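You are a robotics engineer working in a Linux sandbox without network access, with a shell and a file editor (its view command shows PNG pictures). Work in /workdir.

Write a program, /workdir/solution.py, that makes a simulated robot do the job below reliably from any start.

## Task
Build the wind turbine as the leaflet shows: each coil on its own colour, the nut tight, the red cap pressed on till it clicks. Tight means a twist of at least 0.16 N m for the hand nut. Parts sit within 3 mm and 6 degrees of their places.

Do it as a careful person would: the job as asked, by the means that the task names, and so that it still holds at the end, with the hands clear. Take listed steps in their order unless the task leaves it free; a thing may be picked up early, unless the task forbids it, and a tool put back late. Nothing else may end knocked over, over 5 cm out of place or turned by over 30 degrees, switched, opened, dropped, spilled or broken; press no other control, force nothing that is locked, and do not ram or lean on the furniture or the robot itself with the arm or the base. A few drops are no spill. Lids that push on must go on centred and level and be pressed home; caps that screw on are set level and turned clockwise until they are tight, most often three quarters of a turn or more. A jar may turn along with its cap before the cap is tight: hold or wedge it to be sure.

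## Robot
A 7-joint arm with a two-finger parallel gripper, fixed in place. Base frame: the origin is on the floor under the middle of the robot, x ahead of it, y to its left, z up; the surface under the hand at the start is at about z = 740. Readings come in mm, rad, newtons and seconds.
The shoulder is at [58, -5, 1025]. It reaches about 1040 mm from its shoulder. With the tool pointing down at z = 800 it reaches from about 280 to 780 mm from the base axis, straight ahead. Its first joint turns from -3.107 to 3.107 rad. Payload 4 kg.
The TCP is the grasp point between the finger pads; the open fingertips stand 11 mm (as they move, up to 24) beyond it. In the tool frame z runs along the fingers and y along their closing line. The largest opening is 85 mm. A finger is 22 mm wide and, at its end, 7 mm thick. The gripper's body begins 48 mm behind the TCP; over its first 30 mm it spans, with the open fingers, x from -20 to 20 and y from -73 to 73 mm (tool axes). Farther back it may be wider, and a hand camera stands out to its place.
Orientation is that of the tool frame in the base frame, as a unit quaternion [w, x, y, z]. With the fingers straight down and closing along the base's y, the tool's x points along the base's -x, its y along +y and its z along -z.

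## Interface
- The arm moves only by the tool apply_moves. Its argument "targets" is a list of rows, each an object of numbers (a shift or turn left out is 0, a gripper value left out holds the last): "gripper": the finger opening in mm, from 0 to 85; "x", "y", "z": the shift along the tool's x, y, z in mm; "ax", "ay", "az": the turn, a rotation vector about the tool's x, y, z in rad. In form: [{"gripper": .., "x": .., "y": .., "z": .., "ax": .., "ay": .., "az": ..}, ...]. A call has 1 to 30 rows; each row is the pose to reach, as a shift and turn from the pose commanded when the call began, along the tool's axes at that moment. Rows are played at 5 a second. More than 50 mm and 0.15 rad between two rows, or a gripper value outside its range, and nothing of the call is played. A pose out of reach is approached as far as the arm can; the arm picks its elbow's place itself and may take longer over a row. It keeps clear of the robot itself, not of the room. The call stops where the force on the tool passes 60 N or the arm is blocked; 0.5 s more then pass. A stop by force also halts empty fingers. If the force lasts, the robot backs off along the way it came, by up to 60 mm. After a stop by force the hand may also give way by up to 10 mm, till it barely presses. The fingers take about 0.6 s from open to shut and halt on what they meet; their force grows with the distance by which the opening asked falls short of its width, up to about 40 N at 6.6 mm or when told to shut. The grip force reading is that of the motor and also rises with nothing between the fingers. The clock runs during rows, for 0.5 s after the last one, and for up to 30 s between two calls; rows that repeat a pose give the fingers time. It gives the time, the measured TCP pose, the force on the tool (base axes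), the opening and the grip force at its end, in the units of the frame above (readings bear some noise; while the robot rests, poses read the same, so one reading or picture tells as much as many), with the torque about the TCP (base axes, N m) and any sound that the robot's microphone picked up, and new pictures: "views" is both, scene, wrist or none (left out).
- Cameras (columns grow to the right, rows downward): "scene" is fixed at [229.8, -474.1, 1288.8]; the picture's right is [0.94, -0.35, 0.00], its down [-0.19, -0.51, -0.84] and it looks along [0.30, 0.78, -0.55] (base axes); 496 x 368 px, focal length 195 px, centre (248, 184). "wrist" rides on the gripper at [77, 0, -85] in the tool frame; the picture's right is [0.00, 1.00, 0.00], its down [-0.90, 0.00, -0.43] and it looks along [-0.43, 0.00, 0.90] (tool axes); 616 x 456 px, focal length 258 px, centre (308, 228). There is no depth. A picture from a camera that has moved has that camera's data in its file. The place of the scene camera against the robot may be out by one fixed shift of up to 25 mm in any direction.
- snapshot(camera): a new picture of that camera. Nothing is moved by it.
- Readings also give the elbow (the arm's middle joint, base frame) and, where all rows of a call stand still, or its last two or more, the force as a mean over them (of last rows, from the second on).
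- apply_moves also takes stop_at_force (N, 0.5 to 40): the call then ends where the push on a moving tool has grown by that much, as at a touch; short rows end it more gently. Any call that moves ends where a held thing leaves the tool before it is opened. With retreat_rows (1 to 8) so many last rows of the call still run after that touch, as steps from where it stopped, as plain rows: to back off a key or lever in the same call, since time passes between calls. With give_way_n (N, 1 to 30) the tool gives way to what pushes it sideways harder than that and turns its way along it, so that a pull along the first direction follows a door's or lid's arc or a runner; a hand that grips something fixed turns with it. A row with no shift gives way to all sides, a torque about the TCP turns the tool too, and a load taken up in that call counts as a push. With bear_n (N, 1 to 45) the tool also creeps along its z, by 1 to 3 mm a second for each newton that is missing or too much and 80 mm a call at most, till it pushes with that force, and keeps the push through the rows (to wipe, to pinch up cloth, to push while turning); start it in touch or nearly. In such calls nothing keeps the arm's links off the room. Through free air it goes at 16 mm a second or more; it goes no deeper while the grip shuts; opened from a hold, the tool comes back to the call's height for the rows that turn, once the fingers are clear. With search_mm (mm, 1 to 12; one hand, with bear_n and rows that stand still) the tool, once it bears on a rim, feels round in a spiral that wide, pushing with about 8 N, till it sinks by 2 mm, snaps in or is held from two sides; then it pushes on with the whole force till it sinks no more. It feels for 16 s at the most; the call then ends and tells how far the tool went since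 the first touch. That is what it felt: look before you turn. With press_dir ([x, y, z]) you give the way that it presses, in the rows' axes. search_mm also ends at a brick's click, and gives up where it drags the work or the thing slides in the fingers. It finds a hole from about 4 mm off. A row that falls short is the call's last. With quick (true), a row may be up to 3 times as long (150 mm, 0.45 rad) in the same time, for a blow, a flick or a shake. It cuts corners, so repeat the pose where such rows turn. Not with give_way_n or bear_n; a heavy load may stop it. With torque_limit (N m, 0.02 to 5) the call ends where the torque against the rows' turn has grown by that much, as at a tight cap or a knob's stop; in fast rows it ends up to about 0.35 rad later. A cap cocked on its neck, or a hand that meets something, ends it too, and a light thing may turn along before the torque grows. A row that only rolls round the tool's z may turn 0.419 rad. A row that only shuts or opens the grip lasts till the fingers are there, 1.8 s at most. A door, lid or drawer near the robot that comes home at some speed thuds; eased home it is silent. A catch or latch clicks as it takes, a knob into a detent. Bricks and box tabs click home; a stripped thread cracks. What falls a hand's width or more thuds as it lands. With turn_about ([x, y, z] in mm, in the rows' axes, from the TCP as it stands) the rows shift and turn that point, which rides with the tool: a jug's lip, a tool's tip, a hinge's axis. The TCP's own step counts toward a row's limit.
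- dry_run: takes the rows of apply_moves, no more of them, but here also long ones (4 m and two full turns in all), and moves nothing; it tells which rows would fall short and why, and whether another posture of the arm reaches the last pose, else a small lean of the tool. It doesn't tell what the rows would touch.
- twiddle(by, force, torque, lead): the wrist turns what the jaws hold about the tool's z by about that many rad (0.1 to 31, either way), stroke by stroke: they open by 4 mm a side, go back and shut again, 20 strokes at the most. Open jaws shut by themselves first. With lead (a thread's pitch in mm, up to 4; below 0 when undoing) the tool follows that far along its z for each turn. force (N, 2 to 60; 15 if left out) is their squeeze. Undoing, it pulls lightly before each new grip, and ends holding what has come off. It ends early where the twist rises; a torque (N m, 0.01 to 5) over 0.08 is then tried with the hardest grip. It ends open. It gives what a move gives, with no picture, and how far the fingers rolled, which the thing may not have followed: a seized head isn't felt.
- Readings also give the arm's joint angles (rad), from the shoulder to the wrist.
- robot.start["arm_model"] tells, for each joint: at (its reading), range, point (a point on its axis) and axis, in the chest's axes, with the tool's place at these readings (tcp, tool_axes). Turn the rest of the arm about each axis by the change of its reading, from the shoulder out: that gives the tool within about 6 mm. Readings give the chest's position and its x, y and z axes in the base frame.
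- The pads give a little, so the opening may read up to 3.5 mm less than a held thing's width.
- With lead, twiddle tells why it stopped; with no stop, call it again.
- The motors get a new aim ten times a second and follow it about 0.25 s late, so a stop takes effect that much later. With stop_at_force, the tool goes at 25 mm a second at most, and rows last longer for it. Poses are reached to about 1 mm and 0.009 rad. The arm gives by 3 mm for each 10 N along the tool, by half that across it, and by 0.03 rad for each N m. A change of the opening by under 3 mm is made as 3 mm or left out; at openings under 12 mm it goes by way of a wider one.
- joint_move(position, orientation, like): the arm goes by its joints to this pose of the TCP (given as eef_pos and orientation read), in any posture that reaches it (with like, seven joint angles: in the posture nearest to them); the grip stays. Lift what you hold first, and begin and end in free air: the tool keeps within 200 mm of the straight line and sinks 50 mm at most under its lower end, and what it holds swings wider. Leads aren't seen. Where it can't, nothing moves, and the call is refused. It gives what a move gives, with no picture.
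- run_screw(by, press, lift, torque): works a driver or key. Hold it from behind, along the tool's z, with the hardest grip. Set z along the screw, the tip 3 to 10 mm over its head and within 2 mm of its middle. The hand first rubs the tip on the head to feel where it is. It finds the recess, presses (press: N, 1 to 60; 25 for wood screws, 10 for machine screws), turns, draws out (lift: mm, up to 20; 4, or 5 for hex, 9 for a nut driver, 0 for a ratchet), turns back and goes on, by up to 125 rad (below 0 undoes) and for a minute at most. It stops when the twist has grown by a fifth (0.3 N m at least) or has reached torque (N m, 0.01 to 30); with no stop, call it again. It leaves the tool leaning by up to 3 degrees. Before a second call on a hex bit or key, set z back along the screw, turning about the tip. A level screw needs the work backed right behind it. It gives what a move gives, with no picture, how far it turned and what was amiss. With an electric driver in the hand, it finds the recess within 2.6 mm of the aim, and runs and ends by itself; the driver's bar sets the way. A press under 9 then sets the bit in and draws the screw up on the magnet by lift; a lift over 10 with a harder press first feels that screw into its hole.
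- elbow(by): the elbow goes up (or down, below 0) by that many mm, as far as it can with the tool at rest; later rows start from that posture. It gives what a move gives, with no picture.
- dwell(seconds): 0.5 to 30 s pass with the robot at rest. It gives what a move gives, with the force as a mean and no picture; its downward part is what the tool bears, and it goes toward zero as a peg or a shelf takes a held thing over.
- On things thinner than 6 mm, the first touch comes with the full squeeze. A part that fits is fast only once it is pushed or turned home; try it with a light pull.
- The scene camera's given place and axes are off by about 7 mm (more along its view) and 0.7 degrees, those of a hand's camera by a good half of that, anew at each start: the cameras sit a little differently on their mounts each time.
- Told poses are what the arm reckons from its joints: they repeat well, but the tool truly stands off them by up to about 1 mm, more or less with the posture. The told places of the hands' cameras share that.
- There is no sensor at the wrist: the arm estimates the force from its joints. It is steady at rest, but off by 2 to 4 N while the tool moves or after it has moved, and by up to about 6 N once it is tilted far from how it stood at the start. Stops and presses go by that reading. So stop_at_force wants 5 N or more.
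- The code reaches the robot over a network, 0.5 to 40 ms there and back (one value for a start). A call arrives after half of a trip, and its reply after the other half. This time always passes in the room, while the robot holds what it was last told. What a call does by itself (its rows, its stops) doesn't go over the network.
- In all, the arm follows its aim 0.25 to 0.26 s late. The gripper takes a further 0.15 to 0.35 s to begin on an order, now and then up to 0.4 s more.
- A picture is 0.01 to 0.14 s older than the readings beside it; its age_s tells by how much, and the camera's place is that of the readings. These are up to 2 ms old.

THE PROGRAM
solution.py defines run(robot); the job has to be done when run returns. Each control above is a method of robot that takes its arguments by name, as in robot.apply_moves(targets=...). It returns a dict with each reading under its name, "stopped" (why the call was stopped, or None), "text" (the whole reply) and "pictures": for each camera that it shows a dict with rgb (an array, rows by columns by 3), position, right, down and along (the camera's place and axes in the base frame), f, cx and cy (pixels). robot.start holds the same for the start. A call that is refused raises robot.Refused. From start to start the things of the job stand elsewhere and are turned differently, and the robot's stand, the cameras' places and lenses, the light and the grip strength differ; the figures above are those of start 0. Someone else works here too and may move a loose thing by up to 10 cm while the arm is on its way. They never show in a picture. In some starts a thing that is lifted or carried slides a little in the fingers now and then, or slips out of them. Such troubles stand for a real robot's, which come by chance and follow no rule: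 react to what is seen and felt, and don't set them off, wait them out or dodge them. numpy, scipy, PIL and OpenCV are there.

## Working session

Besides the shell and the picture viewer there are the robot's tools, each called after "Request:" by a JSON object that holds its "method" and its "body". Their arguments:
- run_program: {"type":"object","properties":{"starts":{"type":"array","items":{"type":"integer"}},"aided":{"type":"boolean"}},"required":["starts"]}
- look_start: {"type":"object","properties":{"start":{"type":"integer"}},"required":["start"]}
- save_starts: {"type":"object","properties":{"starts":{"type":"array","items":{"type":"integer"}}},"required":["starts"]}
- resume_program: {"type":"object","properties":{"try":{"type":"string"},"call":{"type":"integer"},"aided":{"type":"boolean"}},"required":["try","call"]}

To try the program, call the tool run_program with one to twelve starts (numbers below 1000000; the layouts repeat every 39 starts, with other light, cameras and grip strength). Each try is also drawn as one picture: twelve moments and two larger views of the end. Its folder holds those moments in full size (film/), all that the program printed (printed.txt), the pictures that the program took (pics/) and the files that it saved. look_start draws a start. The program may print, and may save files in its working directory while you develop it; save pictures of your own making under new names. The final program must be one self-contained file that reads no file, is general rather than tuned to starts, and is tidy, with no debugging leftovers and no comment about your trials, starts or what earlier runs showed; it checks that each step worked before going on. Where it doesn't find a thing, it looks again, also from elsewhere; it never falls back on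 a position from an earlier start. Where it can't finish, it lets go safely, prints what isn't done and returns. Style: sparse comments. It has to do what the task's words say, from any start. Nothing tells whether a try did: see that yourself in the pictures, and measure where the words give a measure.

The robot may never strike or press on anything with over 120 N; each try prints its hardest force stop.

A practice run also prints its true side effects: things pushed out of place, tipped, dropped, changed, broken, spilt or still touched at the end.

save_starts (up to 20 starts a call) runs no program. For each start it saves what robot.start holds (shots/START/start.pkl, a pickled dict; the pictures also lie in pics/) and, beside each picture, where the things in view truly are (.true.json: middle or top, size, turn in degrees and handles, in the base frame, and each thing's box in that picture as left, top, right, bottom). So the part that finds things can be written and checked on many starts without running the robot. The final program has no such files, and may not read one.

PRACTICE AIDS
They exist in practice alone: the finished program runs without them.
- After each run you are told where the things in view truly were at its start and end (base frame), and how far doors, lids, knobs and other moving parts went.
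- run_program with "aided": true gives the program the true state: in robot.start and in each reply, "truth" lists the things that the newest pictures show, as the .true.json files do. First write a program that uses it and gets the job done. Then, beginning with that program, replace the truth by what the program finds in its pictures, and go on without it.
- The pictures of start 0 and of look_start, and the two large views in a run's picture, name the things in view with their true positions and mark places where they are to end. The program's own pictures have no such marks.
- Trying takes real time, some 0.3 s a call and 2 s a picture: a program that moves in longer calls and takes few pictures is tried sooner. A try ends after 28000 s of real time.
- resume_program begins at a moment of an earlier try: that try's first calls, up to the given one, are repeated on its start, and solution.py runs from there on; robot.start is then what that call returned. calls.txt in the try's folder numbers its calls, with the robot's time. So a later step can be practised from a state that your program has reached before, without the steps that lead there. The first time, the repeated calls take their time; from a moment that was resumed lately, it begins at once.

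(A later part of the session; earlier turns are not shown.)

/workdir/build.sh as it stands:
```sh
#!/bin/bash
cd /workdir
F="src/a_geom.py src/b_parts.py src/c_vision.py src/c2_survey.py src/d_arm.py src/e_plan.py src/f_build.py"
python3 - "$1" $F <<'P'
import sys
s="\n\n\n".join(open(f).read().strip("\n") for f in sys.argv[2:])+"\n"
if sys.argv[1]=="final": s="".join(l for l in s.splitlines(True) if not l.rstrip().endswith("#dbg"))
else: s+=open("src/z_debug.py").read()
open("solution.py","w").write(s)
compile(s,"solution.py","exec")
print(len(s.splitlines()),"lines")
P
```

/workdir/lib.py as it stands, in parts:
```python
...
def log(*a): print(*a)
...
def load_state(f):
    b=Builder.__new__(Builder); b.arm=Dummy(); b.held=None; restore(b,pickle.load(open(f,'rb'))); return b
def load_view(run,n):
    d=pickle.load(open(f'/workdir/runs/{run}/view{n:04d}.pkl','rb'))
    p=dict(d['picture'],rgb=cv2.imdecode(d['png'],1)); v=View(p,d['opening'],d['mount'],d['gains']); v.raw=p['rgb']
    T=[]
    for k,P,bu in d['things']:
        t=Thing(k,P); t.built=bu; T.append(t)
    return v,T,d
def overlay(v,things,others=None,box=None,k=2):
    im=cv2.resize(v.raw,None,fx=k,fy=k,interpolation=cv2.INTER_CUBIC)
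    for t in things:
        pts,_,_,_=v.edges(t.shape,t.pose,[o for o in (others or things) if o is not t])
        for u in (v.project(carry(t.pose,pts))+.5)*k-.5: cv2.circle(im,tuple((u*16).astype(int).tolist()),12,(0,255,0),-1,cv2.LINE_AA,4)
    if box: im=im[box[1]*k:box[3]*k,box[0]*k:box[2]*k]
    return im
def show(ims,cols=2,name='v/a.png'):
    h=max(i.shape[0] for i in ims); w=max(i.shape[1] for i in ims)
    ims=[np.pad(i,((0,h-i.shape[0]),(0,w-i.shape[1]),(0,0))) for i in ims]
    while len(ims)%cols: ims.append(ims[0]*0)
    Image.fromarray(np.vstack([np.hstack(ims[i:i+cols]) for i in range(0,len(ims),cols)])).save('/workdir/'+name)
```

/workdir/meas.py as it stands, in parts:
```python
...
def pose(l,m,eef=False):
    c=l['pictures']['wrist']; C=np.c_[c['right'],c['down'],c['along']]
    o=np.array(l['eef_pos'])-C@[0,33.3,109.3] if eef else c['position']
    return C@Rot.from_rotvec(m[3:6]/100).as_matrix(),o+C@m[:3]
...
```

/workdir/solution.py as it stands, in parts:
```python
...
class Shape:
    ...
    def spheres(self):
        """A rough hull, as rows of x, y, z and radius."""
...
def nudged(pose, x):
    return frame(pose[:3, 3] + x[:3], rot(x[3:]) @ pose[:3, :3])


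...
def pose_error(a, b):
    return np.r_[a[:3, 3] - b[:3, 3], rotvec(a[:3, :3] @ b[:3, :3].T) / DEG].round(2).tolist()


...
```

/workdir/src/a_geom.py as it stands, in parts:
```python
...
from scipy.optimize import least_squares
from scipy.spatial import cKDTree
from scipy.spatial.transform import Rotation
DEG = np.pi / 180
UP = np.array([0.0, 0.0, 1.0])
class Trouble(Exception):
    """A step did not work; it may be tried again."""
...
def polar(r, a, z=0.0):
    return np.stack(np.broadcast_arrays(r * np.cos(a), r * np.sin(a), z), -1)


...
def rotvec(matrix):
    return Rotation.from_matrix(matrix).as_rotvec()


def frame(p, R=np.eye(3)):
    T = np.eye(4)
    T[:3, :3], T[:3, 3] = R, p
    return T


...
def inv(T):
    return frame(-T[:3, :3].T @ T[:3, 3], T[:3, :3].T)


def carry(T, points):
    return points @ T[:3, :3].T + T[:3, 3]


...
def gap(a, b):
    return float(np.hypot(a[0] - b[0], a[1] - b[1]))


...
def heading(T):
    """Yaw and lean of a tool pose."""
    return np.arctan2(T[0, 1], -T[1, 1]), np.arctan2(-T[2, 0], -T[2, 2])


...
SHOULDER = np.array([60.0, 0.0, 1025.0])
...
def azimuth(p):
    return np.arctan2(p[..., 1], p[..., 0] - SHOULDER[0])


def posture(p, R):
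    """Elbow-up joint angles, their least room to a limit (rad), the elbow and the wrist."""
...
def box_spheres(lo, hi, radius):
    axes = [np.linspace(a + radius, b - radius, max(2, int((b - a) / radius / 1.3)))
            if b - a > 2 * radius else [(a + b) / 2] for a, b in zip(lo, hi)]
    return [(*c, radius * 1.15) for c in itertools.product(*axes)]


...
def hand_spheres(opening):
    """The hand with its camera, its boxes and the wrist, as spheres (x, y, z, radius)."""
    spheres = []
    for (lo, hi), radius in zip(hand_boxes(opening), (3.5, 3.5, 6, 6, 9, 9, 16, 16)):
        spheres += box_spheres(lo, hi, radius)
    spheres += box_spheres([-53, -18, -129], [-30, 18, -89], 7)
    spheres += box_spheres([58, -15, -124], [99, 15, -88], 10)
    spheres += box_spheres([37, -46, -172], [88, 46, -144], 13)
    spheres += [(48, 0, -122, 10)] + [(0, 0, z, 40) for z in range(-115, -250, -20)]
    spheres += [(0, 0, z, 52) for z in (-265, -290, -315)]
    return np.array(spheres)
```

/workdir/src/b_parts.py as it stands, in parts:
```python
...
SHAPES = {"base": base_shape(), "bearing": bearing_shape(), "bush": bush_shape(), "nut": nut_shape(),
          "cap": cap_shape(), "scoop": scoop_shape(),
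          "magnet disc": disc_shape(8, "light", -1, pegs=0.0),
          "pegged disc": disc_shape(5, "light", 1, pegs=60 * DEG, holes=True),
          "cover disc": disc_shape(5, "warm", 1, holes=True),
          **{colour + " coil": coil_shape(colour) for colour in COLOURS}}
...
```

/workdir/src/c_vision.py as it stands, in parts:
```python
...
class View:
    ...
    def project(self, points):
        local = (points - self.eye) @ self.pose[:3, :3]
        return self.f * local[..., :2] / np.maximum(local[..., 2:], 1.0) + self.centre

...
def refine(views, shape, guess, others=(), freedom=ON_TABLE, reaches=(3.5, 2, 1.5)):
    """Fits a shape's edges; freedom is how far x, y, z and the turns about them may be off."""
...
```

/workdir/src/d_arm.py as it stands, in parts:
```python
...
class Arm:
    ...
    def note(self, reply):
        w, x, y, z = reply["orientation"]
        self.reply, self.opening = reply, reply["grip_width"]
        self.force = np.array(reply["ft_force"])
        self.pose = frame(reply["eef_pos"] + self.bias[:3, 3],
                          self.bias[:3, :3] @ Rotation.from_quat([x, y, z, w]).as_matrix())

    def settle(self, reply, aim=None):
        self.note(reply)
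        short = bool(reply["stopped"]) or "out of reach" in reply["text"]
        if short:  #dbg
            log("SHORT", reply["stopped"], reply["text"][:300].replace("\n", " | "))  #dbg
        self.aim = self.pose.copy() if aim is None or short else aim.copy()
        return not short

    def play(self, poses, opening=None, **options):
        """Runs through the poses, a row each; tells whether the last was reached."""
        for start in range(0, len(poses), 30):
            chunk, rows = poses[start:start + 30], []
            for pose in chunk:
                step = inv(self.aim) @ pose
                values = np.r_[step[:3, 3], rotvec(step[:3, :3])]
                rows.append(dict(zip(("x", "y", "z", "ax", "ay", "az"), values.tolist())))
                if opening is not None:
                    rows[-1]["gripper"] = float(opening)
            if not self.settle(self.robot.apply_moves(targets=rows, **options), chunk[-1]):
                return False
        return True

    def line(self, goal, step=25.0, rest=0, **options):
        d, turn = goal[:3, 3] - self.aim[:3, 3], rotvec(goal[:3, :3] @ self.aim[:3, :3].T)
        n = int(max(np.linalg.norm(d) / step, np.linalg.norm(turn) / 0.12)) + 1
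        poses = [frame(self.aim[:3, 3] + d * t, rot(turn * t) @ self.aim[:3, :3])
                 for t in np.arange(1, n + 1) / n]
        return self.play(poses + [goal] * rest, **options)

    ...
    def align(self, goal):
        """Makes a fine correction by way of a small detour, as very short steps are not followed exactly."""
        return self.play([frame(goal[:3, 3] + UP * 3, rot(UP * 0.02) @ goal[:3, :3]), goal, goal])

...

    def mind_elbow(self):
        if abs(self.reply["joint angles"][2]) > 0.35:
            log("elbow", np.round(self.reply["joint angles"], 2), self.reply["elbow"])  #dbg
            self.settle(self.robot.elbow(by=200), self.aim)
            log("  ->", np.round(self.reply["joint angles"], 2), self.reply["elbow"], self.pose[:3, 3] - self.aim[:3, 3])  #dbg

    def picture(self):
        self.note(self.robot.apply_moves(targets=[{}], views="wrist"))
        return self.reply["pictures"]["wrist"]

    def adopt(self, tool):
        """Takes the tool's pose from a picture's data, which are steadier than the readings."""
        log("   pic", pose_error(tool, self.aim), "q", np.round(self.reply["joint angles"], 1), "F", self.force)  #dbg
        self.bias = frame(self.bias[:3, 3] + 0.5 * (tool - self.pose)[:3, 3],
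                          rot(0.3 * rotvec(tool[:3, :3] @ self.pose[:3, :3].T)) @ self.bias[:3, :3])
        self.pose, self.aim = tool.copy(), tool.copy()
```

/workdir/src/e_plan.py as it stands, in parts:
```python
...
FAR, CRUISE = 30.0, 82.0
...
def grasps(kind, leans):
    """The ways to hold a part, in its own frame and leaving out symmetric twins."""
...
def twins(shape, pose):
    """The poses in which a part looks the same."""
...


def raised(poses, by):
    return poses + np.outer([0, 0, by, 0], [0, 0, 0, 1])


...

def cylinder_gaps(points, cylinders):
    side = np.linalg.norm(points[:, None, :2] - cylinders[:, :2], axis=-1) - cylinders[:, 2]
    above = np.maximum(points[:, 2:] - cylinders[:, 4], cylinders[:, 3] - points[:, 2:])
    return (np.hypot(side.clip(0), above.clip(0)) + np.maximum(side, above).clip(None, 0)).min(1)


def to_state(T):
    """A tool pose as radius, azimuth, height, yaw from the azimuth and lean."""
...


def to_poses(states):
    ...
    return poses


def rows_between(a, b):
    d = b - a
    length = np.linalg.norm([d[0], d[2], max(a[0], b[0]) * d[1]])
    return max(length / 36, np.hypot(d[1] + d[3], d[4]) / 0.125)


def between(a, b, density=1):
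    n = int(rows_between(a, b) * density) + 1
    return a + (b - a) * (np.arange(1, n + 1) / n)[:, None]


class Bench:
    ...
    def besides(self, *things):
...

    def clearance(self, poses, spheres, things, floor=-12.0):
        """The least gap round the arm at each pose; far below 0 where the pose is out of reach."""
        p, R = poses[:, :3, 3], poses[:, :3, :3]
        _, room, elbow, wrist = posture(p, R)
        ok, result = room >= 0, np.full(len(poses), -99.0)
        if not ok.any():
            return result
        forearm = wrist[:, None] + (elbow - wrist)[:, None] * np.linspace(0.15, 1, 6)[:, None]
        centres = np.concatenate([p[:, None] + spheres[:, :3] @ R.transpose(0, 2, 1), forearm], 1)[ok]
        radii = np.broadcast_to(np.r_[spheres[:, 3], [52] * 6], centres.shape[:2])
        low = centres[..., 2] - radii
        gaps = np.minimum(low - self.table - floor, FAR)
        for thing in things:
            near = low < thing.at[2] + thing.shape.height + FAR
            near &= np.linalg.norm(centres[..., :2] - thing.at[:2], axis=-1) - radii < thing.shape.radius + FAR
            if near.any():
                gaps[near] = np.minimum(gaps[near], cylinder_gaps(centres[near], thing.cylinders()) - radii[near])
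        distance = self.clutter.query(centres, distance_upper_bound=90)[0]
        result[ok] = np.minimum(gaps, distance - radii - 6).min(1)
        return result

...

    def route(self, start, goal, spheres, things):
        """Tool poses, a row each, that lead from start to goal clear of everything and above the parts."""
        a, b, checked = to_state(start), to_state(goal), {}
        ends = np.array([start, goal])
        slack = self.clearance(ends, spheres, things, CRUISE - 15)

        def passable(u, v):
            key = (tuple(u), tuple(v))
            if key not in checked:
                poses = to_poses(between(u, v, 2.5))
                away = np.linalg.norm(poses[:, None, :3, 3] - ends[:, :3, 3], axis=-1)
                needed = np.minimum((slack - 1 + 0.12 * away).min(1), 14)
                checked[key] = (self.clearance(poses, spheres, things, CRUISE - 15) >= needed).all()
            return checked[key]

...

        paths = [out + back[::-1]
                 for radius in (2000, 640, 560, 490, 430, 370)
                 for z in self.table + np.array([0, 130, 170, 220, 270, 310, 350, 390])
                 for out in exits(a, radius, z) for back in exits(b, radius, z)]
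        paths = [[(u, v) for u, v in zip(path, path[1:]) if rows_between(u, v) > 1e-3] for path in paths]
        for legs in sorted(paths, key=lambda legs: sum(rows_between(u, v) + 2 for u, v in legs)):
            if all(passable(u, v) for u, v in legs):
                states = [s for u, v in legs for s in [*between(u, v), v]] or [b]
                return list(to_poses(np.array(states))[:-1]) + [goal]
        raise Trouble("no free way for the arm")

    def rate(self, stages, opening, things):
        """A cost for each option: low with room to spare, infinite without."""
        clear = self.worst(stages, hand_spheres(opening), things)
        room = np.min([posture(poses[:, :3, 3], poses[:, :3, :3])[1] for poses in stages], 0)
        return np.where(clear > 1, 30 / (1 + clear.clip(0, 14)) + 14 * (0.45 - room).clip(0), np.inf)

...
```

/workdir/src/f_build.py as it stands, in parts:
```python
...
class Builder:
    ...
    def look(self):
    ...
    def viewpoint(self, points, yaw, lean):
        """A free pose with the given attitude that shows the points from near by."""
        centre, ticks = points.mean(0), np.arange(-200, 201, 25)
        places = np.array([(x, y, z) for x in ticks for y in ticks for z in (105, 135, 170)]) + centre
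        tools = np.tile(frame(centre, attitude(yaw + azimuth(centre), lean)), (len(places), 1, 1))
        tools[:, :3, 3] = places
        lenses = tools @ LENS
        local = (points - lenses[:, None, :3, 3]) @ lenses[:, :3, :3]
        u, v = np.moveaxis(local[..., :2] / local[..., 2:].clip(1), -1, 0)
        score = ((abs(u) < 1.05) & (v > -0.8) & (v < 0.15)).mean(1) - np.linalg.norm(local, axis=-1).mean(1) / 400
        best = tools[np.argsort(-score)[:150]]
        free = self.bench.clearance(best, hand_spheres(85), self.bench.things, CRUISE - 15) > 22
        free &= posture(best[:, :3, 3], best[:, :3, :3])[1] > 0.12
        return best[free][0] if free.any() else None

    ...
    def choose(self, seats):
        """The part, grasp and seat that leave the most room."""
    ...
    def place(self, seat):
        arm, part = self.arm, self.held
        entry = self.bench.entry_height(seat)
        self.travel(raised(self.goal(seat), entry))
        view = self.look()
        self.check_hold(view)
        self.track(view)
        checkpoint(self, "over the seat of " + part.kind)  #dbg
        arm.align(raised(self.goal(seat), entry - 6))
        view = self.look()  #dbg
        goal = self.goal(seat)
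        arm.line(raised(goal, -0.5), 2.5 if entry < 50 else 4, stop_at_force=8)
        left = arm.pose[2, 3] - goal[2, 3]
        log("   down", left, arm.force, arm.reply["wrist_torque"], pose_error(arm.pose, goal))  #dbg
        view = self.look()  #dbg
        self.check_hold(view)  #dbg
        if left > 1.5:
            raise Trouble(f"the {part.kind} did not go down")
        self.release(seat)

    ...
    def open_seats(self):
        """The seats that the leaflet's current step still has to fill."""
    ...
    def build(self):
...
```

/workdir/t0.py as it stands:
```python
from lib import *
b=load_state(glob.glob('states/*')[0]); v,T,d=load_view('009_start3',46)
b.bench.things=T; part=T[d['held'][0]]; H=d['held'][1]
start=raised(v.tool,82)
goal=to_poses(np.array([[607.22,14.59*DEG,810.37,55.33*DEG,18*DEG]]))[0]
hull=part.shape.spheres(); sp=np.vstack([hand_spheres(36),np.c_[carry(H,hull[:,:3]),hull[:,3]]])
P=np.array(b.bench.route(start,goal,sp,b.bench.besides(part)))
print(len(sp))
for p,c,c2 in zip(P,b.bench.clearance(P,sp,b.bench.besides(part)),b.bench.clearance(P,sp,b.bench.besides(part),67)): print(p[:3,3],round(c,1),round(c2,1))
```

```bash
cd /workdir
python3 - <<'E'
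p='src/a_geom.py'; s=open(p).read()
s=s.replace('''    axes = [np.linspace(a + radius, b - radius, max(2, int((b - a) / radius / 1.3)))
            if b - a > 2 * radius else [(a + b) / 2] for a, b in zip(lo, hi)]
    return [(*c, radius * 1.15) for c in itertools.product(*axes)]''','''    axes = [np.linspace(a + radius, b - radius, int((b - a) / radius / 1.4 + 0.6))
            if b - a > 2 * radius else [(a + b) / 2] for a, b in zip(lo, hi)]
    return [(*c, radius * 1.22) for c in itertools.product(*axes)]''')
s=s.replace("(3.5, 3.5, 6, 6, 9, 9, 16, 16)","(4, 4, 6.5, 6.5, 9, 9, 11, 11)")
open(p,'w').write(s)
p='src/e_plan.py'; s=open(p).read()
s=s.replace("def clearance(self, poses, spheres, things, floor=-12.0):","def clearance(self, poses, spheres, things):")
s=s.replace("gaps = np.minimum(low - self.table - floor, FAR)","gaps = np.minimum(low - self.table + 14, FAR)")
s=s.replace('''        slack = self.clearance(ends, spheres, things, CRUISE - 15)
''','''        slack, floors = np.minimum(self.clearance(ends, spheres, things) - 1, 5), lowest(ends, spheres) - 1
''')
s=s.replace('''                away = np.linalg.norm(poses[:, None, :3, 3] - ends[:, :3, 3], axis=-1)
                needed = np.minimum((slack - 1 + 0.12 * away).min(1), 14)
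                checked[key] = (self.clearance(poses, spheres, things, CRUISE - 15) >= needed).all()
''','''                away = np.linalg.norm(poses[:, None, :2, 3] - ends[:, :2, 3], axis=-1)
                floor = np.minimum((floors + away).min(1), self.table + CRUISE - 6)
                needed = np.minimum((slack + 0.25 * away).min(1), 16)
                checked[key] = ((lowest(poses, spheres) >= floor).all()
                                and (posture(poses[:, :3, 3], poses[:, :3, :3])[1] > -0.02).all()
                                and (self.clearance(poses, spheres, things) >= needed).all())
''')
s=s.replace("for s in [*between(u, v), v]] or [b]","for s in [*between(u, v), v, v]][:-1] or [b]")
s=s.replace("ok, result = room >= 0,","ok, result = room >= -0.03,")
s=s.replace("return np.where(clear > 1, 30","return np.where((clear > 1) & (room > 0), 30")
s=s.replace('''def cylinder_gaps(''','''def lowest(poses, spheres):
    return (poses[:, 2, 3, None] + poses[:, 2, :3] @ spheres[:, :3].T - spheres[:, 3]).min(1)


def cylinder_gaps(''')
open(p,'w').write(s)
p='src/d_arm.py'; s=open(p).read()
a=s.index("    def settle("); b=s.index("    def play(")
s=s[:a]+'''    def settle(self, reply, aim=None):
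        self.note(reply)
        short = bool(reply["stopped"]) or "out of reach" in reply["text"]
        if short:  #dbg
            log("SHORT", reply["stopped"], reply["text"][-200:].replace("\\n", " | "))  #dbg
        if aim is None or short:
            self.aim = self.pose.copy()
        else:
            # The arm lands with some scatter round what was commanded, so readings count only a little.
            error = np.r_[(self.pose - aim)[:3, 3], rotvec(self.pose[:3, :3] @ aim[:3, :3].T)]
            self.aim = nudged(aim, error * (0.15 if np.linalg.norm(self.force) < 4.5 else 0))
        return not short

'''+s[b:]
a=s.index("    def mind_elbow("); b=s.index("    def picture(")
s=s[:a]+'''    def mind_elbow(self):
        if self.reply["elbow"][2] < posture(self.aim[:3, 3], self.aim[:3, :3])[2][2] - 14:
            log("elbow", np.round(self.reply["joint angles"], 2), self.reply["elbow"])  #dbg
            self.note(self.robot.elbow(by=200))
            log("  ->", np.round(self.reply["joint angles"], 2), self.reply["elbow"], self.pose[:3, 3] - self.aim[:3, 3], self.reply["text"][-150:])  #dbg

'''+s[b:]
a=s.index("    def adopt(")
s=s[:a]+'''    def adopt(self, tool):
        """Learns the readings' offset from a picture's data, which do not have it."""
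        log("   pic", pose_error(tool, self.aim), "q", np.round(self.reply["joint angles"], 1), "F", self.force)  #dbg
        error = 0.3 * np.r_[(tool - self.pose)[:3, 3], rotvec(tool[:3, :3] @ self.pose[:3, :3].T)]
        self.bias, self.aim, self.pose = nudged(self.bias, error), nudged(self.aim, error), tool.copy()
'''
open(p,'w').write(s)
p='src/f_build.py'; s=open(p).read()
s=s.replace("self.bench.clearance(best, hand_spheres(85), self.bench.things, CRUISE - 15) > 22","self.bench.clearance(best, hand_spheres(85), self.bench.things) > 22\n        free &= lowest(best, hand_spheres(85)) > self.bench.table + CRUISE")
s=s.replace("        arm.align(raised(self.goal(seat), entry - 6))\n        view = self.look()  #dbg\n","        arm.line(raised(self.goal(seat), entry - 6))\n")
open(p,'w').write(s)
E
sed -i 's/b.bench.clearance(P,sp,b.bench.besides(part),67)/lowest(P,sp)/' t0.py; python3 t0.py | tail -32 | awk 'NR%2'; ./build.sh; cat runs/009_start3/calls.txt | sed -n 36,40p
```

```text
1330 lines
36 90.9 s elbow
37 94.8 s apply_moves
38 95.5 s apply_moves
39 119.9 s apply_moves
40 121.2 s apply_movesTraceback (most recent call last):
  File "/workdir/t0.py", line 7, in <module>
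    P=np.array(b.bench.route(start,goal,sp,b.bench.besides(part)))
               ~~~~~~~~~~~~~^^^^^^^^^^^^^^^^^^^^^^^^^^^^^^^^^^^^^
  File "<string>", line 952, in route
lib.Trouble: no free way for the arm
```

```bash
cd /workdir && cat > t0.py <<'E'
from lib import *
b=load_state(glob.glob('states/*')[0]); B=b.bench
print(len(hand_spheres(44)))
seat=b.open_seats()[0]
for g in grasps('yellow coil',(0,18,-18,35)):
    offs=twins(SHAPES[seat.kind],seat.offset); tools=seat.parent.pose@offs@g.hold
    for d in (0,50,150): print(round(heading(g.hold)[1]/DEG),d,B.clearance(raised(tools,d),hand_spheres(44),B.things)[:19].round().astype(int).tolist())
t=time.time(); part,g,tool,seat=b.choose(b.open_seats()); print(time.time()-t)
H=inv(g.hold); goal=raised(seat.parent.pose@seat.offset@g.hold,24); print(to_state(goal))
hull=part.shape.spheres(); sp=np.vstack([hand_spheres(36),np.c_[carry(H,hull[:,:3]),hull[:,3]]])
print(B.clearance(goal[None],sp,B.besides(part)))
t=time.time();P=np.array(B.route(raised(tool,82),goal,sp,B.besides(part))); print(time.time()-t)
for p,c,c2 in zip(P,b.bench.clearance(P,sp,b.bench.besides(part)),lowest(P,sp)): print(p[:3,3],round(c,1),round(c2,1))
E
python3 t0.py
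```

```text
237
0 0 [-3, -4, -3, 3, 3, 3, 2, -8, -18, -17, -18, -8, 2, -4, -13, -16, -17, -12, -15]
0 50 [-3, -4, -3, 4, 11, 9, 2, -8, -18, -17, -18, -8, 2, -3, -12, -13, -13, -11, -13]
0 150 [30, 28, 26, 21, 16, 9, 2, -8, -18, -17, -18, -8, 2, 9, 16, 21, 26, 28, 30]
18 0 [4, 4, 4, 4, 4, 4, 4, 4, -1, -10, -17, -15, -12, -15, -12, -17, -26, -35, -43]
18 50 [30, 30, 29, 28, 26, 22, 18, 9, -1, -10, -17, -15, -12, -15, -12, -17, -26, -35, -41]
18 150 [-99, -99, -99, -99, 26, 22, 18, 9, -1, -10, -17, -15, -12, -11, -4, 1, 6, 7, 10]
-18 0 [-43, -35, -26, -17, -12, -15, -12, -15, -17, -10, -1, -1, -3, -1, 3, 4, -3, -11, -10]
-18 50 [-41, -35, -26, -17, -12, -15, -12, -15, -17, -10, -1, 9, 9, 10, 12, 6, -3, -11, -10]
-18 150 [10, 7, 6, 1, -4, -11, -12, -15, -17, -10, -1, 9, 18, 22, 26, 30, 30, 30, -99]
35 0 [-99, -99, -99, -99, -99, -99, -99, 4, 4, 4, -4, -13, -11, -15, -13, -16, -17, -24, -99]
35 50 [-99, -99, -99, -99, -99, -99, -99, -99, 15, 5, -4, -13, -11, -15, -13, -16, -17, -24, -99]
35 150 [-99, -99, -99, -99, -99, -99, -99, -99, 15, 5, -4, -13, -11, -15, -13, -16, -11, -12, -7]
choose yellow coil 12.3 10 options
1.4235382080078125
[607.25   0.25 810.4    0.97   0.31]
[8.43]Traceback (most recent call last):
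  File "/workdir/t0.py", line 12, in <module>
    t=time.time();P=np.array(B.route(raised(tool,82),goal,sp,B.besides(part))); print(time.time()-t)
                             ~~~~~~~^^^^^^^^^^^^^^^^^^^^^^^^^^^^^^^^^^^^^^^^^
  File "<string>", line 952, in route
lib.Trouble: no free way for the arm
```

```bash
cd /workdir && python3 - <<'E'
p='src/e_plan.py'; s=open(p).read()
a=s.index("    def route("); b=s.index("    def rate(")
s=s[:a]+'''    def waypoints(self, end, spheres):
        """Poses with the attitude of a route's end: over it, beside it, round the shaft and nearer the robot."""
        p, ring = end[:3, 3], np.arange(12) * 30 * DEG
        level = p[2] + max(self.table + CRUISE - lowest(end[None], spheres)[0], 0)
        places = [p + UP * z for z in (25, 55, 100, 150, 210, 270)]
        for z in (level, level + 60):
            places += list(polar(60, ring[::2], z) + p * [1, 1, 0])
            for radius in (125, 190) if self.things else ():
                places += list(polar(radius, ring, z) + self.things[0].at * [1, 1, 0])
        places += [polar(radius, azimuth(p), z) + SHOULDER * [1, 1, 0] for radius in (620, 520, 440, 370)
                   for z in (level, level + 100, level + 220)]
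        return [frame(place, end[:3, :3]) for place in places]

    def route(self, start, goal, spheres, things):
        """Tool poses, a row each, that lead from start to goal clear of everything and above the parts."""
        ends = np.array([start, goal])
        slack, floors = np.minimum(self.clearance(ends, spheres, things) - 1, 5), lowest(ends, spheres) - 1

        def free(poses):
            away = np.linalg.norm(poses[:, None, :2, 3] - ends[:, :2, 3], axis=-1)
            ok = lowest(poses, spheres) >= np.minimum((floors + away).min(1), self.table + CRUISE - 6)
            ok &= posture(poses[:, :3, 3], poses[:, :3, :3])[1] > -0.02
            return ok & (self.clearance(poses, spheres, things) >= np.minimum((slack + 0.25 * away).min(1), 16))

        nodes = np.array(self.waypoints(start, spheres) + self.waypoints(goal, spheres))
        states = np.array([to_state(T) for T in [*ends, *nodes[free(nodes)]]])
        cost, passed = rows_between(states[:, None], states) + 3, set()
        for _ in range(1500):
            previous, path = dijkstra(cost, indices=1, return_predecessors=True)[1], [0]
            while previous[path[-1]] >= 0:
                path.append(previous[path[-1]])
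            if path[-1] != 1:
                break
            for i, j in zip(path, path[1:]):
                if (i, j) not in passed:
                    poses = to_poses(between(states[i], states[j], 3))
                    if not (free(poses[::5]).all() and free(poses).all()):
                        cost[i, j] = cost[j, i] = np.inf
                        break
                    passed.add((i, j))
            else:
                rows = [s for i, j in zip(path, path[1:]) for s in [*between(states[i], states[j]), *states[[j, j]]]]
                return list(to_poses(np.array(rows))[:-3]) + [goal]
        raise Trouble("no free way for the arm")

'''+s[b:]
a=s.index("def rows_between("); b=s.index("def between(")
s=s[:a]+'''def rows_between(a, b):
    radius, az, z, yaw, lean = np.moveaxis(b - a, -1, 0)
    length = np.sqrt(radius ** 2 + z ** 2 + (np.maximum(a[..., 0], b[..., 0]) * az) ** 2)
    return np.maximum(length / 36, np.hypot(az + yaw, lean) / 0.125)


'''+s[b:]
open(p,'w').write(s)
p='src/a_geom.py'; s=open(p).read()
s=s.replace("from scipy.spatial import cKDTree","from scipy.sparse.csgraph import dijkstra\nfrom scipy.spatial import cKDTree")
open(p,'w').write(s)
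E
python3 t0.py | tail -n +14 | awk 'NR<6||NR%2'; ./build.sh
```

```text
choose yellow coil 12.3 10 options
1.7194957733154297
[607.25   0.25 810.4    0.97   0.31]
[8.43]
2.7531967163085938
[466.3  156.75 851.15] 30.0 822.2
[482.3  211.51 851.9 ] 30.0 822.9
[482.3  211.51 851.9 ] 30.0 822.9
[535.93 212.   875.9 ] 29.4 846.9
[590.38 208.04 899.9 ] 30.0 870.9
[617.82 204.36 911.9 ] 30.0 882.9
[625.75 191.76 886.52] 25.6 857.6
[640.76 165.77 835.77] 18.4 806.8
1341 lines
```

Request:
{"method": "resume_program", "body": {"try": "009_start3", "call": 38, "aided": true}}

```text
start 3: the program ran to its end; ended at 397 s after 154 calls; force stops 0; side effects: none; picture: runs/012_start3/film.png
truly, at the start (base frame, mm): turbine base middle [597.0, 150.0, 864.0], turned -90.0 degrees; red coil middle [365.0, 389.0, 748.0], turned 159.0 degrees; yellow coil middle [381.0, 308.0, 748.0], turned -52.0 degrees; blue coil middle [461.0, 226.0, 748.0], turned -79.0 degrees; red coil middle [431.0, 406.0, 748.0], turned -162.0 degrees; yellow coil middle [441.0, 105.0, 748.0], turned 20.0 degrees; blue coil middle [459.0, 302.0, 748.0], turned -79.0 degrees; ball bearing middle [348.0, 118.0, 746.0], turned 131.0 degrees; magnet disc middle [605.0, 360.0, 753.0], turned -73.0 degrees; wind scoop middle [375.0, 10.0, 775.0], turned -43.0 degrees; wind scoop middle [390.0, -92.0, 775.0], turned -78.0 degrees; wind scoop middle [437.0, -227.0, 775.0], turned 171.0 degrees; wind scoop middle [455.0, 24.0, 775.0], turned -105.0 degrees; wind scoop middle [459.0, -130.0, 775.0], turned -92.0 degrees; wind scoop middle [547.0, -262.0, 775.0], turned -162.0 degrees; pegged disc middle [609.0, -93.0, 751.0], turned -34.0 degrees
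truly, at the end (base frame, mm): turbine base middle [597.0, 150.0, 864.0], turned -90.0 degrees; magnet disc middle [590.0, 150.0, 793.0], turned -120.0 degrees; wind scoop middle [375.0, 10.0, 775.0], turned -43.0 degrees; wind scoop middle [390.0, -92.0, 775.0], turned -78.0 degrees; wind scoop middle [437.0, -227.0, 775.0], turned 171.0 degrees; wind scoop middle [459.0, -130.0, 775.0], turned -92.0 degrees; wind scoop middle [627.0, 185.0, 823.0], turned 30.0 degrees; pegged disc middle [609.0, -93.0, 751.0], turned -34.0 degrees; cover disc middle [526.0, 600.0, 751.0], turned 11.0 degrees; brass collar middle [403.0, 197.0, 746.0], turned -155.0 degrees; hand nut middle [581.0, -356.0, 747.0], turned -176.0 degrees; rain cap middle [652.0, -265.0, 750.0], turned 101.0 degrees
Not done: the scoop is not where it was
```

```bash
cd /workdir && R=$(ls -d runs/* | tail -1); echo $R; grep -v ' pic ' $R/log.txt | cut -c1-200
```

```text
runs/012_start3
[38 0s 111r] resumed from /workdir/states/95.5_562_122_863.pkl 95.5 [562.4, 122.0, 863.0]
[38 0s 111r] CHECKPOINT before yellow coil
[38 0s 112r] choose yellow coil 12.3 10 options
[38 0s 113r] travel 30 rows to [398.68  15.59 850.4   34.41  18.  ]
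[40 104s 126r]    sight yellow coil [0.9, 0.73, 0.0, 0.0, 0.0, 0.0] 0.91 55
[42 106s 130r]    sight yellow coil [0.2, -0.3, 0.0, 0.0, 0.0, 0.0] 0.91 55
[44 111s 137r]    grip 36.1 40.4 [-0.8 -1.2  3.2]
[45 112s 139r]    taken [0.18, 0.39, 0.12, -0.0, -0.0, -0.0] 0.65 46
[46 113s 144r] travel 17 rows to [606.85  14.54 810.57  55.37  18.  ]
[48 120s 159r]    hold [0.07, 0.1, 0.29, 0.09, 0.41, -0.03] 0.77 47 36.1
[48 120s 159r]    track base [0.73, 0.24, 0.3, 0.0, 0.0, -0.02] 0.99 114
[48 120s 159r] CHECKPOINT over the seat of yellow coil
[50 123s 165r]    down -0.2889768763345728 [-0.7  0.1  0.6] [-0.12, -0.1, 0.05] [0.08, 0.01, -0.29, -0.14, 0.09, 0.16]
[51 124s 167r]    hold [-0.05, 0.08, 0.17, 0.18, 0.21, -0.06] 0.68 47 36.1
[54 127s 172r]    placed yellow coil [-0.17, -0.38, -0.43, 0.0, 0.0, 0.0] 0.91 55
[54 127s 172r] CHECKPOINT before yellow coil
[54 127s 173r] choose yellow coil 12.3 5 options
[54 127s 173r] travel 13 rows to [446.74  43.31 850.4  -43.31  18.  ]
[56 132s 179r]    sight yellow coil [0.5, 0.61, 0.0, 0.0, 0.0, 0.0] 0.96 55
[58 134s 182r]    sight yellow coil [0.03, -0.05, 0.0, 0.0, 0.0, 0.0] 0.89 55
[60 138s 187r]    grip 35.6 40.5 [ 0.  -1.   0.5]
[61 139s 189r]    taken [0.17, 0.14, 0.15, -0.0, 0.0, -0.0] 0.77 45
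[62 141s 191r] travel 20 rows to [497.91  17.86 810.89  92.04  18.  ]
[64 146s 201r]    hold [0.07, 0.07, 0.18, 0.0, 0.47, -0.0] 0.76 45 35.6
[64 146s 201r]    track base [-0.64, -0.21, -0.75, 0.0, 0.0, -0.06] 1.0 108
[64 146s 201r] CHECKPOINT over the seat of yellow coil
[66 149s 207r]    down 0.015748188308066347 [-0.8  0.5  1.6] [-0.17, -0.08, -0.02] [0.05, -0.13, 0.02, 0.01, 0.13, -0.12]
[67 150s 209r]    hold [0.1, 0.09, 0.17, -0.01, 0.33, 0.0] 0.72 45 35.6
[70 154s 215r]    placed yellow coil [0.12, -0.68, -0.39, 0.0, 0.0, 0.0] 0.86 55
[70 154s 215r] CHECKPOINT before blue coil
[70 154s 216r] choose blue coil 11.2 10 options
[70 154s 216r] travel 16 rows to [499.99  36.95 848.11 -16.95  -0.  ]
[72 160s 224r]    sight blue coil [0.97, 0.58, 0.0, 0.0, 0.0, 0.0] 1.0 55
[74 162s 228r]    sight blue coil [0.32, -0.28, 0.0, 0.0, 0.0, 0.0] 1.0 55
[76 166s 234r]    grip 35.6 39.7 [-0.8  0.7  1.9]
[77 167s 237r]    taken [0.22, 0.27, 0.1, 0.0, -0.0, -0.0] 0.81 41
[78 168s 240r] travel 11 rows to [592.46  19.49 807.75  -9.66   0.  ]
[80 172s 248r]    hold [0.0, 0.04, 0.13, -0.1, -0.01, -0.0] 0.79 41 35.6
[80 172s 248r]    track base [0.31, -0.08, 0.08, 0.0, 0.0, 0.04] 1.0 65
[80 172s 248r] CHECKPOINT over the seat of blue coil
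[82 175s 254r]    down 0.3248992585279211 [ 2.3 -0.5  3. ] [0.13, 0.55, -0.18] [0.48, 0.25, 0.32, -0.03, -0.07, 0.02]
[83 176s 257r]    hold [-0.0, 0.02, 0.09, -0.01, -0.15, -0.0] 0.7 41 35.6
[86 180s 264r]    placed blue coil [-0.49, 0.5, -0.22, 0.0, 0.0, 0.0] 0.93 55
[86 180s 264r] CHECKPOINT before blue coil
[86 180s 264r] choose blue coil 12.3 5 options
[86 180s 265r] travel 11 rows to [463.25  29.01 850.4  -29.01  18.  ]
[88 185s 270r]    sight blue coil [0.91, 0.32, 0.0, 0.0, 0.0, 0.0] 0.95 55
[90 187s 273r]    sight blue coil [0.44, -0.08, 0.0, 0.0, 0.0, 0.0] 0.85 55
[92 191s 278r]    grip 35.3 40.1 [-0.1 -0.5  0.1]
[93 192s 280r]    taken [0.07, 0.15, -0.05, 0.0, -0.0, -0.0] 0.73 45
[94 193s 288r] travel 24 rows to [ 512.23   10.91  810.   -101.03   18.  ]
[96 204s 306r]    hold [0.07, 0.05, -0.25, 0.05, -0.76, -0.02] 0.77 44 35.3
[96 204s 306r]    track base [-0.26, 0.03, 0.3, 0.0, 0.0, -0.05] 0.98 82
[96 204s 306r] CHECKPOINT over the seat of blue coil
[98 207s 315r]    down -0.053164235980602825 [ 0.6 -1.2  3.7] [-0.08, 0.16, 0.07] [0.08, -0.28, -0.05, 0.23, 0.05, 0.04]
[99 208s 319r]    hold [0.05, 0.19, -0.21, -0.16, -0.56, 0.05] 0.77 44 35.3
[102 212s 327r]    placed blue coil [0.07, -0.01, -0.31, 0.0, 0.0, 0.0] 0.79 55
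[102 212s 327r] CHECKPOINT before red coil
[102 212s 329r] choose red coil 10.3 10 options
[102 212s 329r] travel 20 rows to [549.26  47.41 848.11 -47.41  -0.  ]
[104 220s 338r]    sight red coil [0.92, 0.67, 0.0, 0.0, 0.0, 0.0] 1.0 55
[106 222s 341r]    sight red coil [0.18, -0.03, 0.0, 0.0, 0.0, 0.0] 0.91 55
[108 226s 348r]    grip 34.7 40.2 [ 0.  -1.4 -0.2]
[109 227s 350r]    taken [0.74, 0.27, 0.26, -0.0, 0.0, -0.0] 0.55 39
[110 228s 354r] travel 14 rows to [539.56  21.41 808.3   48.42  -0.  ]
[112 232s 363r]    hold [0.16, -0.04, 0.08, 0.12, -0.11, 0.0] 0.79 39 34.7
[112 232s 363r]    track base [0.09, 0.2, -0.23, 0.0, 0.0, 0.1] 1.0 56
[112 232s 363r] CHECKPOINT over the seat of red coil
[114 235s 370r]    down 0.6883898378667936 [1.2 0.8 4.5] [-0.13, 0.19, 0.08] [-0.19, 0.26, 0.69, 0.07, -0.14, -0.03]
[115 236s 373r]    hold [0.24, 0.05, 0.37, 0.11, 0.08, 0.0] 0.77 41 34.7
[118 240s 379r]    placed red coil [-0.29, -0.09, -0.06, 0.0, 0.0, 0.0] 0.89 55
[118 240s 379r] CHECKPOINT before red coil
[118 240s 380r] choose red coil 11.4 5 options
[118 240s 380r] travel 12 rows to [493.59  51.69 848.11 -31.69  -0.  ]
[120 244s 385r]    sight red coil [0.41, 0.48, 0.0, 0.0, 0.0, 0.0] 1.0 55
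[122 246s 388r]    sight red coil [0.11, 0.17, 0.0, 0.0, 0.0, 0.0] 0.92 55
[124 251s 394r]    grip 35.3 40.1 [1.8 1.5 2.2]
[125 251s 396r]    taken [-0.22, 0.28, 0.01, -0.0, -0.0, -0.0] 0.62 37
[126 253s 402r] travel 29 rows to [ 567.84   10.18  807.81 -120.25   -0.  ]
[128 264s 422r]    hold [-0.06, 0.02, 0.06, 0.07, 0.16, 0.0] 0.5 37 35.3
[128 264s 422r]    track base [-0.16, 0.06, -0.27, 0.0, 0.0, -0.11] 0.9 54
[128 264s 422r] CHECKPOINT over the seat of red coil
[130 267s 430r] SHORT stopped in row 8: the force on the tool changed by as much as was asked; the commanded pose now lies on the row's line, as far along as the tool got [[1.0, 0.0, 0.0], [0.0, 1.0, 
[130 267s 430r]    down 0.06096078510506686 [-0.9 -0.2  3. ] [-0.02, -0.07, 0.12] [0.04, 0.2, 0.06, 0.15, 0.13, 0.04]
[131 267s 435r]    hold [0.15, 0.03, 0.18, 0.03, 0.04, 0.0] 0.61 37 35.3
[134 271s 441r]    placed red coil [0.01, 0.43, -0.14, 0.0, 0.0, 0.0] 0.79 55
[134 271s 441r] CHECKPOINT before bearing
[134 271s 442r] choose bearing 11.3 2 options
[134 271s 442r] travel 22 rows to [318.5   21.54 850.79 -21.54  35.  ]
[136 278s 452r]    sight bearing [0.52, 0.36, 0.0, 0.0, 0.0, 0.0] 0.89 56
[138 280s 454r]    sight bearing [0.55, -0.05, 0.0, 0.0, 0.0, 0.0] 0.79 56
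[140 284s 459r]    grip 29.1 39.8 [ 2.6 -1.   2.6]
[141 285s 461r]    taken [-0.58, 0.18, 0.05, -0.0, -0.0, -0.0] 0.93 56
[142 286s 464r] travel 19 rows to [ 550.5    16.57 1024.92   93.24   35.  ]
[144 292s 475r]    hold [-0.12, 0.11, 0.1, 0.12, 0.05, -0.08] 0.91 56 29.1
[144 292s 475r]    track base [-0.73, 0.18, -0.01, 0.0, 0.0, 0.15] 0.98 63
[144 292s 475r] CHECKPOINT over the seat of bearing
[147 305s 522r]    down 0.28503615708700636 [-0.3 -0.4  2.9] [0.23, -0.2, 0.01] [0.18, -0.03, 0.29, -0.19, -0.24, 0.19]
[148 305s 527r]    hold [-0.14, 0.01, 0.05, 0.23, 0.08, -0.16] 0.78 56 29.1
[151 309s 534r]    placed bearing [-0.1, -0.06, -0.0, 0.0, 0.0, 0.0] 0.95 44
[151 309s 534r] CHECKPOINT before magnet disc
[151 309s 534r] choose magnet disc 8.0 5 options
[151 309s 534r] travel 6 rows to [651.09  33.99 861.03 102.97  35.  ]
[153 312s 537r]    sight magnet disc [-0.16, 0.4, 0.0, -0.0, -0.0, -0.12] 0.94 214
[155 314s 541r]    sight magnet disc [0.32, 0.21, 0.0, 0.0, 0.0, 0.03] 0.87 224
[157 319s 547r]    grip 26.0 40.5 [-0.7 -0.4  1.8]
[158 319s 549r]    taken [0.06, 0.3, 2.74, 0.18, -0.0, 0.25] 0.7 178
[159 321s 552r] elbow [ 0.7   1.04 -0.42  1.01  0.99  1.38  1.12] [342.0, 228.0, 1239.0]
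[160 322s 553r]   -> [ 0.74  1.03 -0.32  1.02  0.91  1.34  1.15] [330.1, 236.0, 1243.9] [ 0.    0.19 -0.82] roached as far as the arm can: row 1
chest position: [0.2, -0.2, 1025.0]
chest axes: [[1.0, 0.0, -0.0001], [0.0, 1.0, -0.0001], [0.0001, 0.0001, 1.0]]
[160 322s 555r] travel 15 rows to [ 552.88   16.71 1037.73   73.56   35.  ]
[162 327s 566r]    hold [0.03, -0.07, 0.46, 0.31, 0.05, 0.05] 0.86 179 26.0
[162 327s 566r]    track base [-0.03, 0.2, -0.14, 0.0, 0.0, -0.11] 1.0 51
[162 327s 566r] CHECKPOINT over the seat of magnet disc
[165 340s 604r]    down 0.6567545233301644 [-3.  -2.3 -0.3] [0.2, -0.42, -0.04] [0.62, 0.37, 0.66, -0.17, -0.09, 0.19]
[166 341s 611r]    hold [0.09, -0.07, 0.4, 0.37, 0.27, 0.04] 0.78 179 26.0
[169 346s 627r]    placed magnet disc [0.25, -0.08, 0.33, 0.0, 0.0, -0.07] 0.87 200
[169 346s 627r] CHECKPOINT before scoop
[169 346s 629r] choose scoop 5.8 100 options
[169 346s 631r] travel 48 rows to [ 560.54  -29.7   882.98 -144.53   -0.  ]
[172 361s 650r]    sight scoop [0.03, 0.36, 0.0, 0.0, 0.0, 0.19] 0.6 125
[174 363s 653r]    sight scoop [-0.08, 0.34, 0.0, 0.0, 0.0, 1.3] 0.53 104
[176 367s 658r]    grip 5.9 39.5 [1.5 0.7 1.3]
[177 368s 660r]    taken [-0.22, 0.23, 0.04, -0.0, -0.0, 0.33] 0.61 64
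[178 369s 663r] elbow [-0.13  0.82  0.75  1.34 -0.56  1.2  -2.09] [366.0, -47.9, 1309.0]
[179 371s 666r]   -> [-0.38  0.74  0.26  1.32 -0.2   1.11 -2.35] [321.9, -109.1, 1335.0] [-0.17  0.13  0.14]  of reach, approached as far as the arm can: row 1
chest position: [0.1, -0.2, 1025.0]
chest axes: [[1.0, 0.0, 0.0], [0.0, 1.0, 0.0], [0.0, 0.0, 1.0]]
[179 371s 667r] travel 32 rows to [598.43  19.4  872.3   -1.21  -0.  ]
[182 380s 685r]    hold [0.19, 0.2, 0.41, -0.38, -0.61, -0.02] 0.73 68 5.9
[182 380s 685r]    track magnet disc [0.52, -0.35, 0.4, 0.0, 0.0, -0.1] 0.9 95
[182 380s 685r] CHECKPOINT over the seat of scoop
[184 383s 694r]    down 0.5040038970859086 [-2.3 -0.1  3.3] [-0.17, -0.27, -0.09] [-0.0, 0.06, 0.5, -0.28, -0.0, 0.28]
[185 384s 701r]    hold [0.26, 0.3, 0.32, -0.51, -0.54, -0.05] 0.66 68 5.9
[188 387s 712r]    placed scoop [0.19, 0.19, -0.88, 0.0, 0.0, 0.21] 0.78 76
[188 387s 712r] CHECKPOINT before scoop
[188 387s 713r] choose scoop 6.7 82 options
[188 387s 713r] travel 22 rows to [435.09 -18.3  882.98 -86.26  -0.  ]
[190 395s 721r]    sight scoop [-0.42, -0.27, 0.0, 0.0, 0.0, 0.78] 0.54 128
[192 397s 724r]    sight scoop [-0.71, -0.23, 0.0, 0.0, 0.0, 2.11] 0.41 113
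[192 397s 724r] TROUBLE the scoop is not where it was
```

```bash
cd /workdir && R=012_start3; grep -E '^\[(15[3-8])' runs/$R/log.txt | cut -c1-200; cat > t0.py <<'E'
from lib import *
ims=[]
for n in (172,174,177,182,188,192):
    v,T,d=load_view('012_start3',n)
    c=v.tool[:3,3]
    t=min([t for t in T if t.kind=='scoop'],key=lambda t:gap(t.at,c))
    f=refine([v],t.shape,t.pose,[o for o in T if o is not t],reaches=(2,1.5)); t.pose=f.pose
    u=v.project(t.at+UP*35).astype(int); print(n,f.quality,f.count)
    r=75 if n not in (177,182) else 110
    im=overlay(v,[t],T,(max(u[0]-r,0),max(u[1]-r,0),u[0]+r,u[1]+r),3 if r==75 else 2)
    ims.append(im)
show(ims,3)
E
python3 t0.py
```

```text
[153 312s 537r]    pic [-0.12, -0.02, 0.19, 0.05, 0.09, -0.26] q [ 0.7  1.  -0.4  1.   1.   1.4  1.1] F [-1.1 -1.3 -0.6]
[153 312s 537r]    sight magnet disc [-0.16, 0.4, 0.0, -0.0, -0.0, -0.12] 0.94 214
[155 314s 541r]    pic [-0.12, 0.19, 0.05, 0.01, 0.1, -0.16] q [ 0.7  1.1 -0.4  1.   1.   1.3  1.1] F [ 0.4 -2.  -1.2]
[155 314s 541r]    sight magnet disc [0.32, 0.21, 0.0, 0.0, 0.0, 0.03] 0.87 224
[157 319s 547r]    grip 26.0 40.5 [-0.7 -0.4  1.8]
[158 319s 549r]    pic [0.19, 0.1, 1.83, 0.06, -0.14, -0.01] q [ 0.7  1.1 -0.4  1.1  1.   1.3  1. ] F [-0.4  0.3  2.8]
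[158 319s 549r]    taken [0.06, 0.3, 2.74, 0.18, -0.0, 0.25] 0.7 178
172 0.6045425793965657 125
174 0.5464080267353738 103
177 0.5898860981067021 64
182 0.6674328222030248 65
188 0.734648541472424 116
192 0.4070524783964354 113
```

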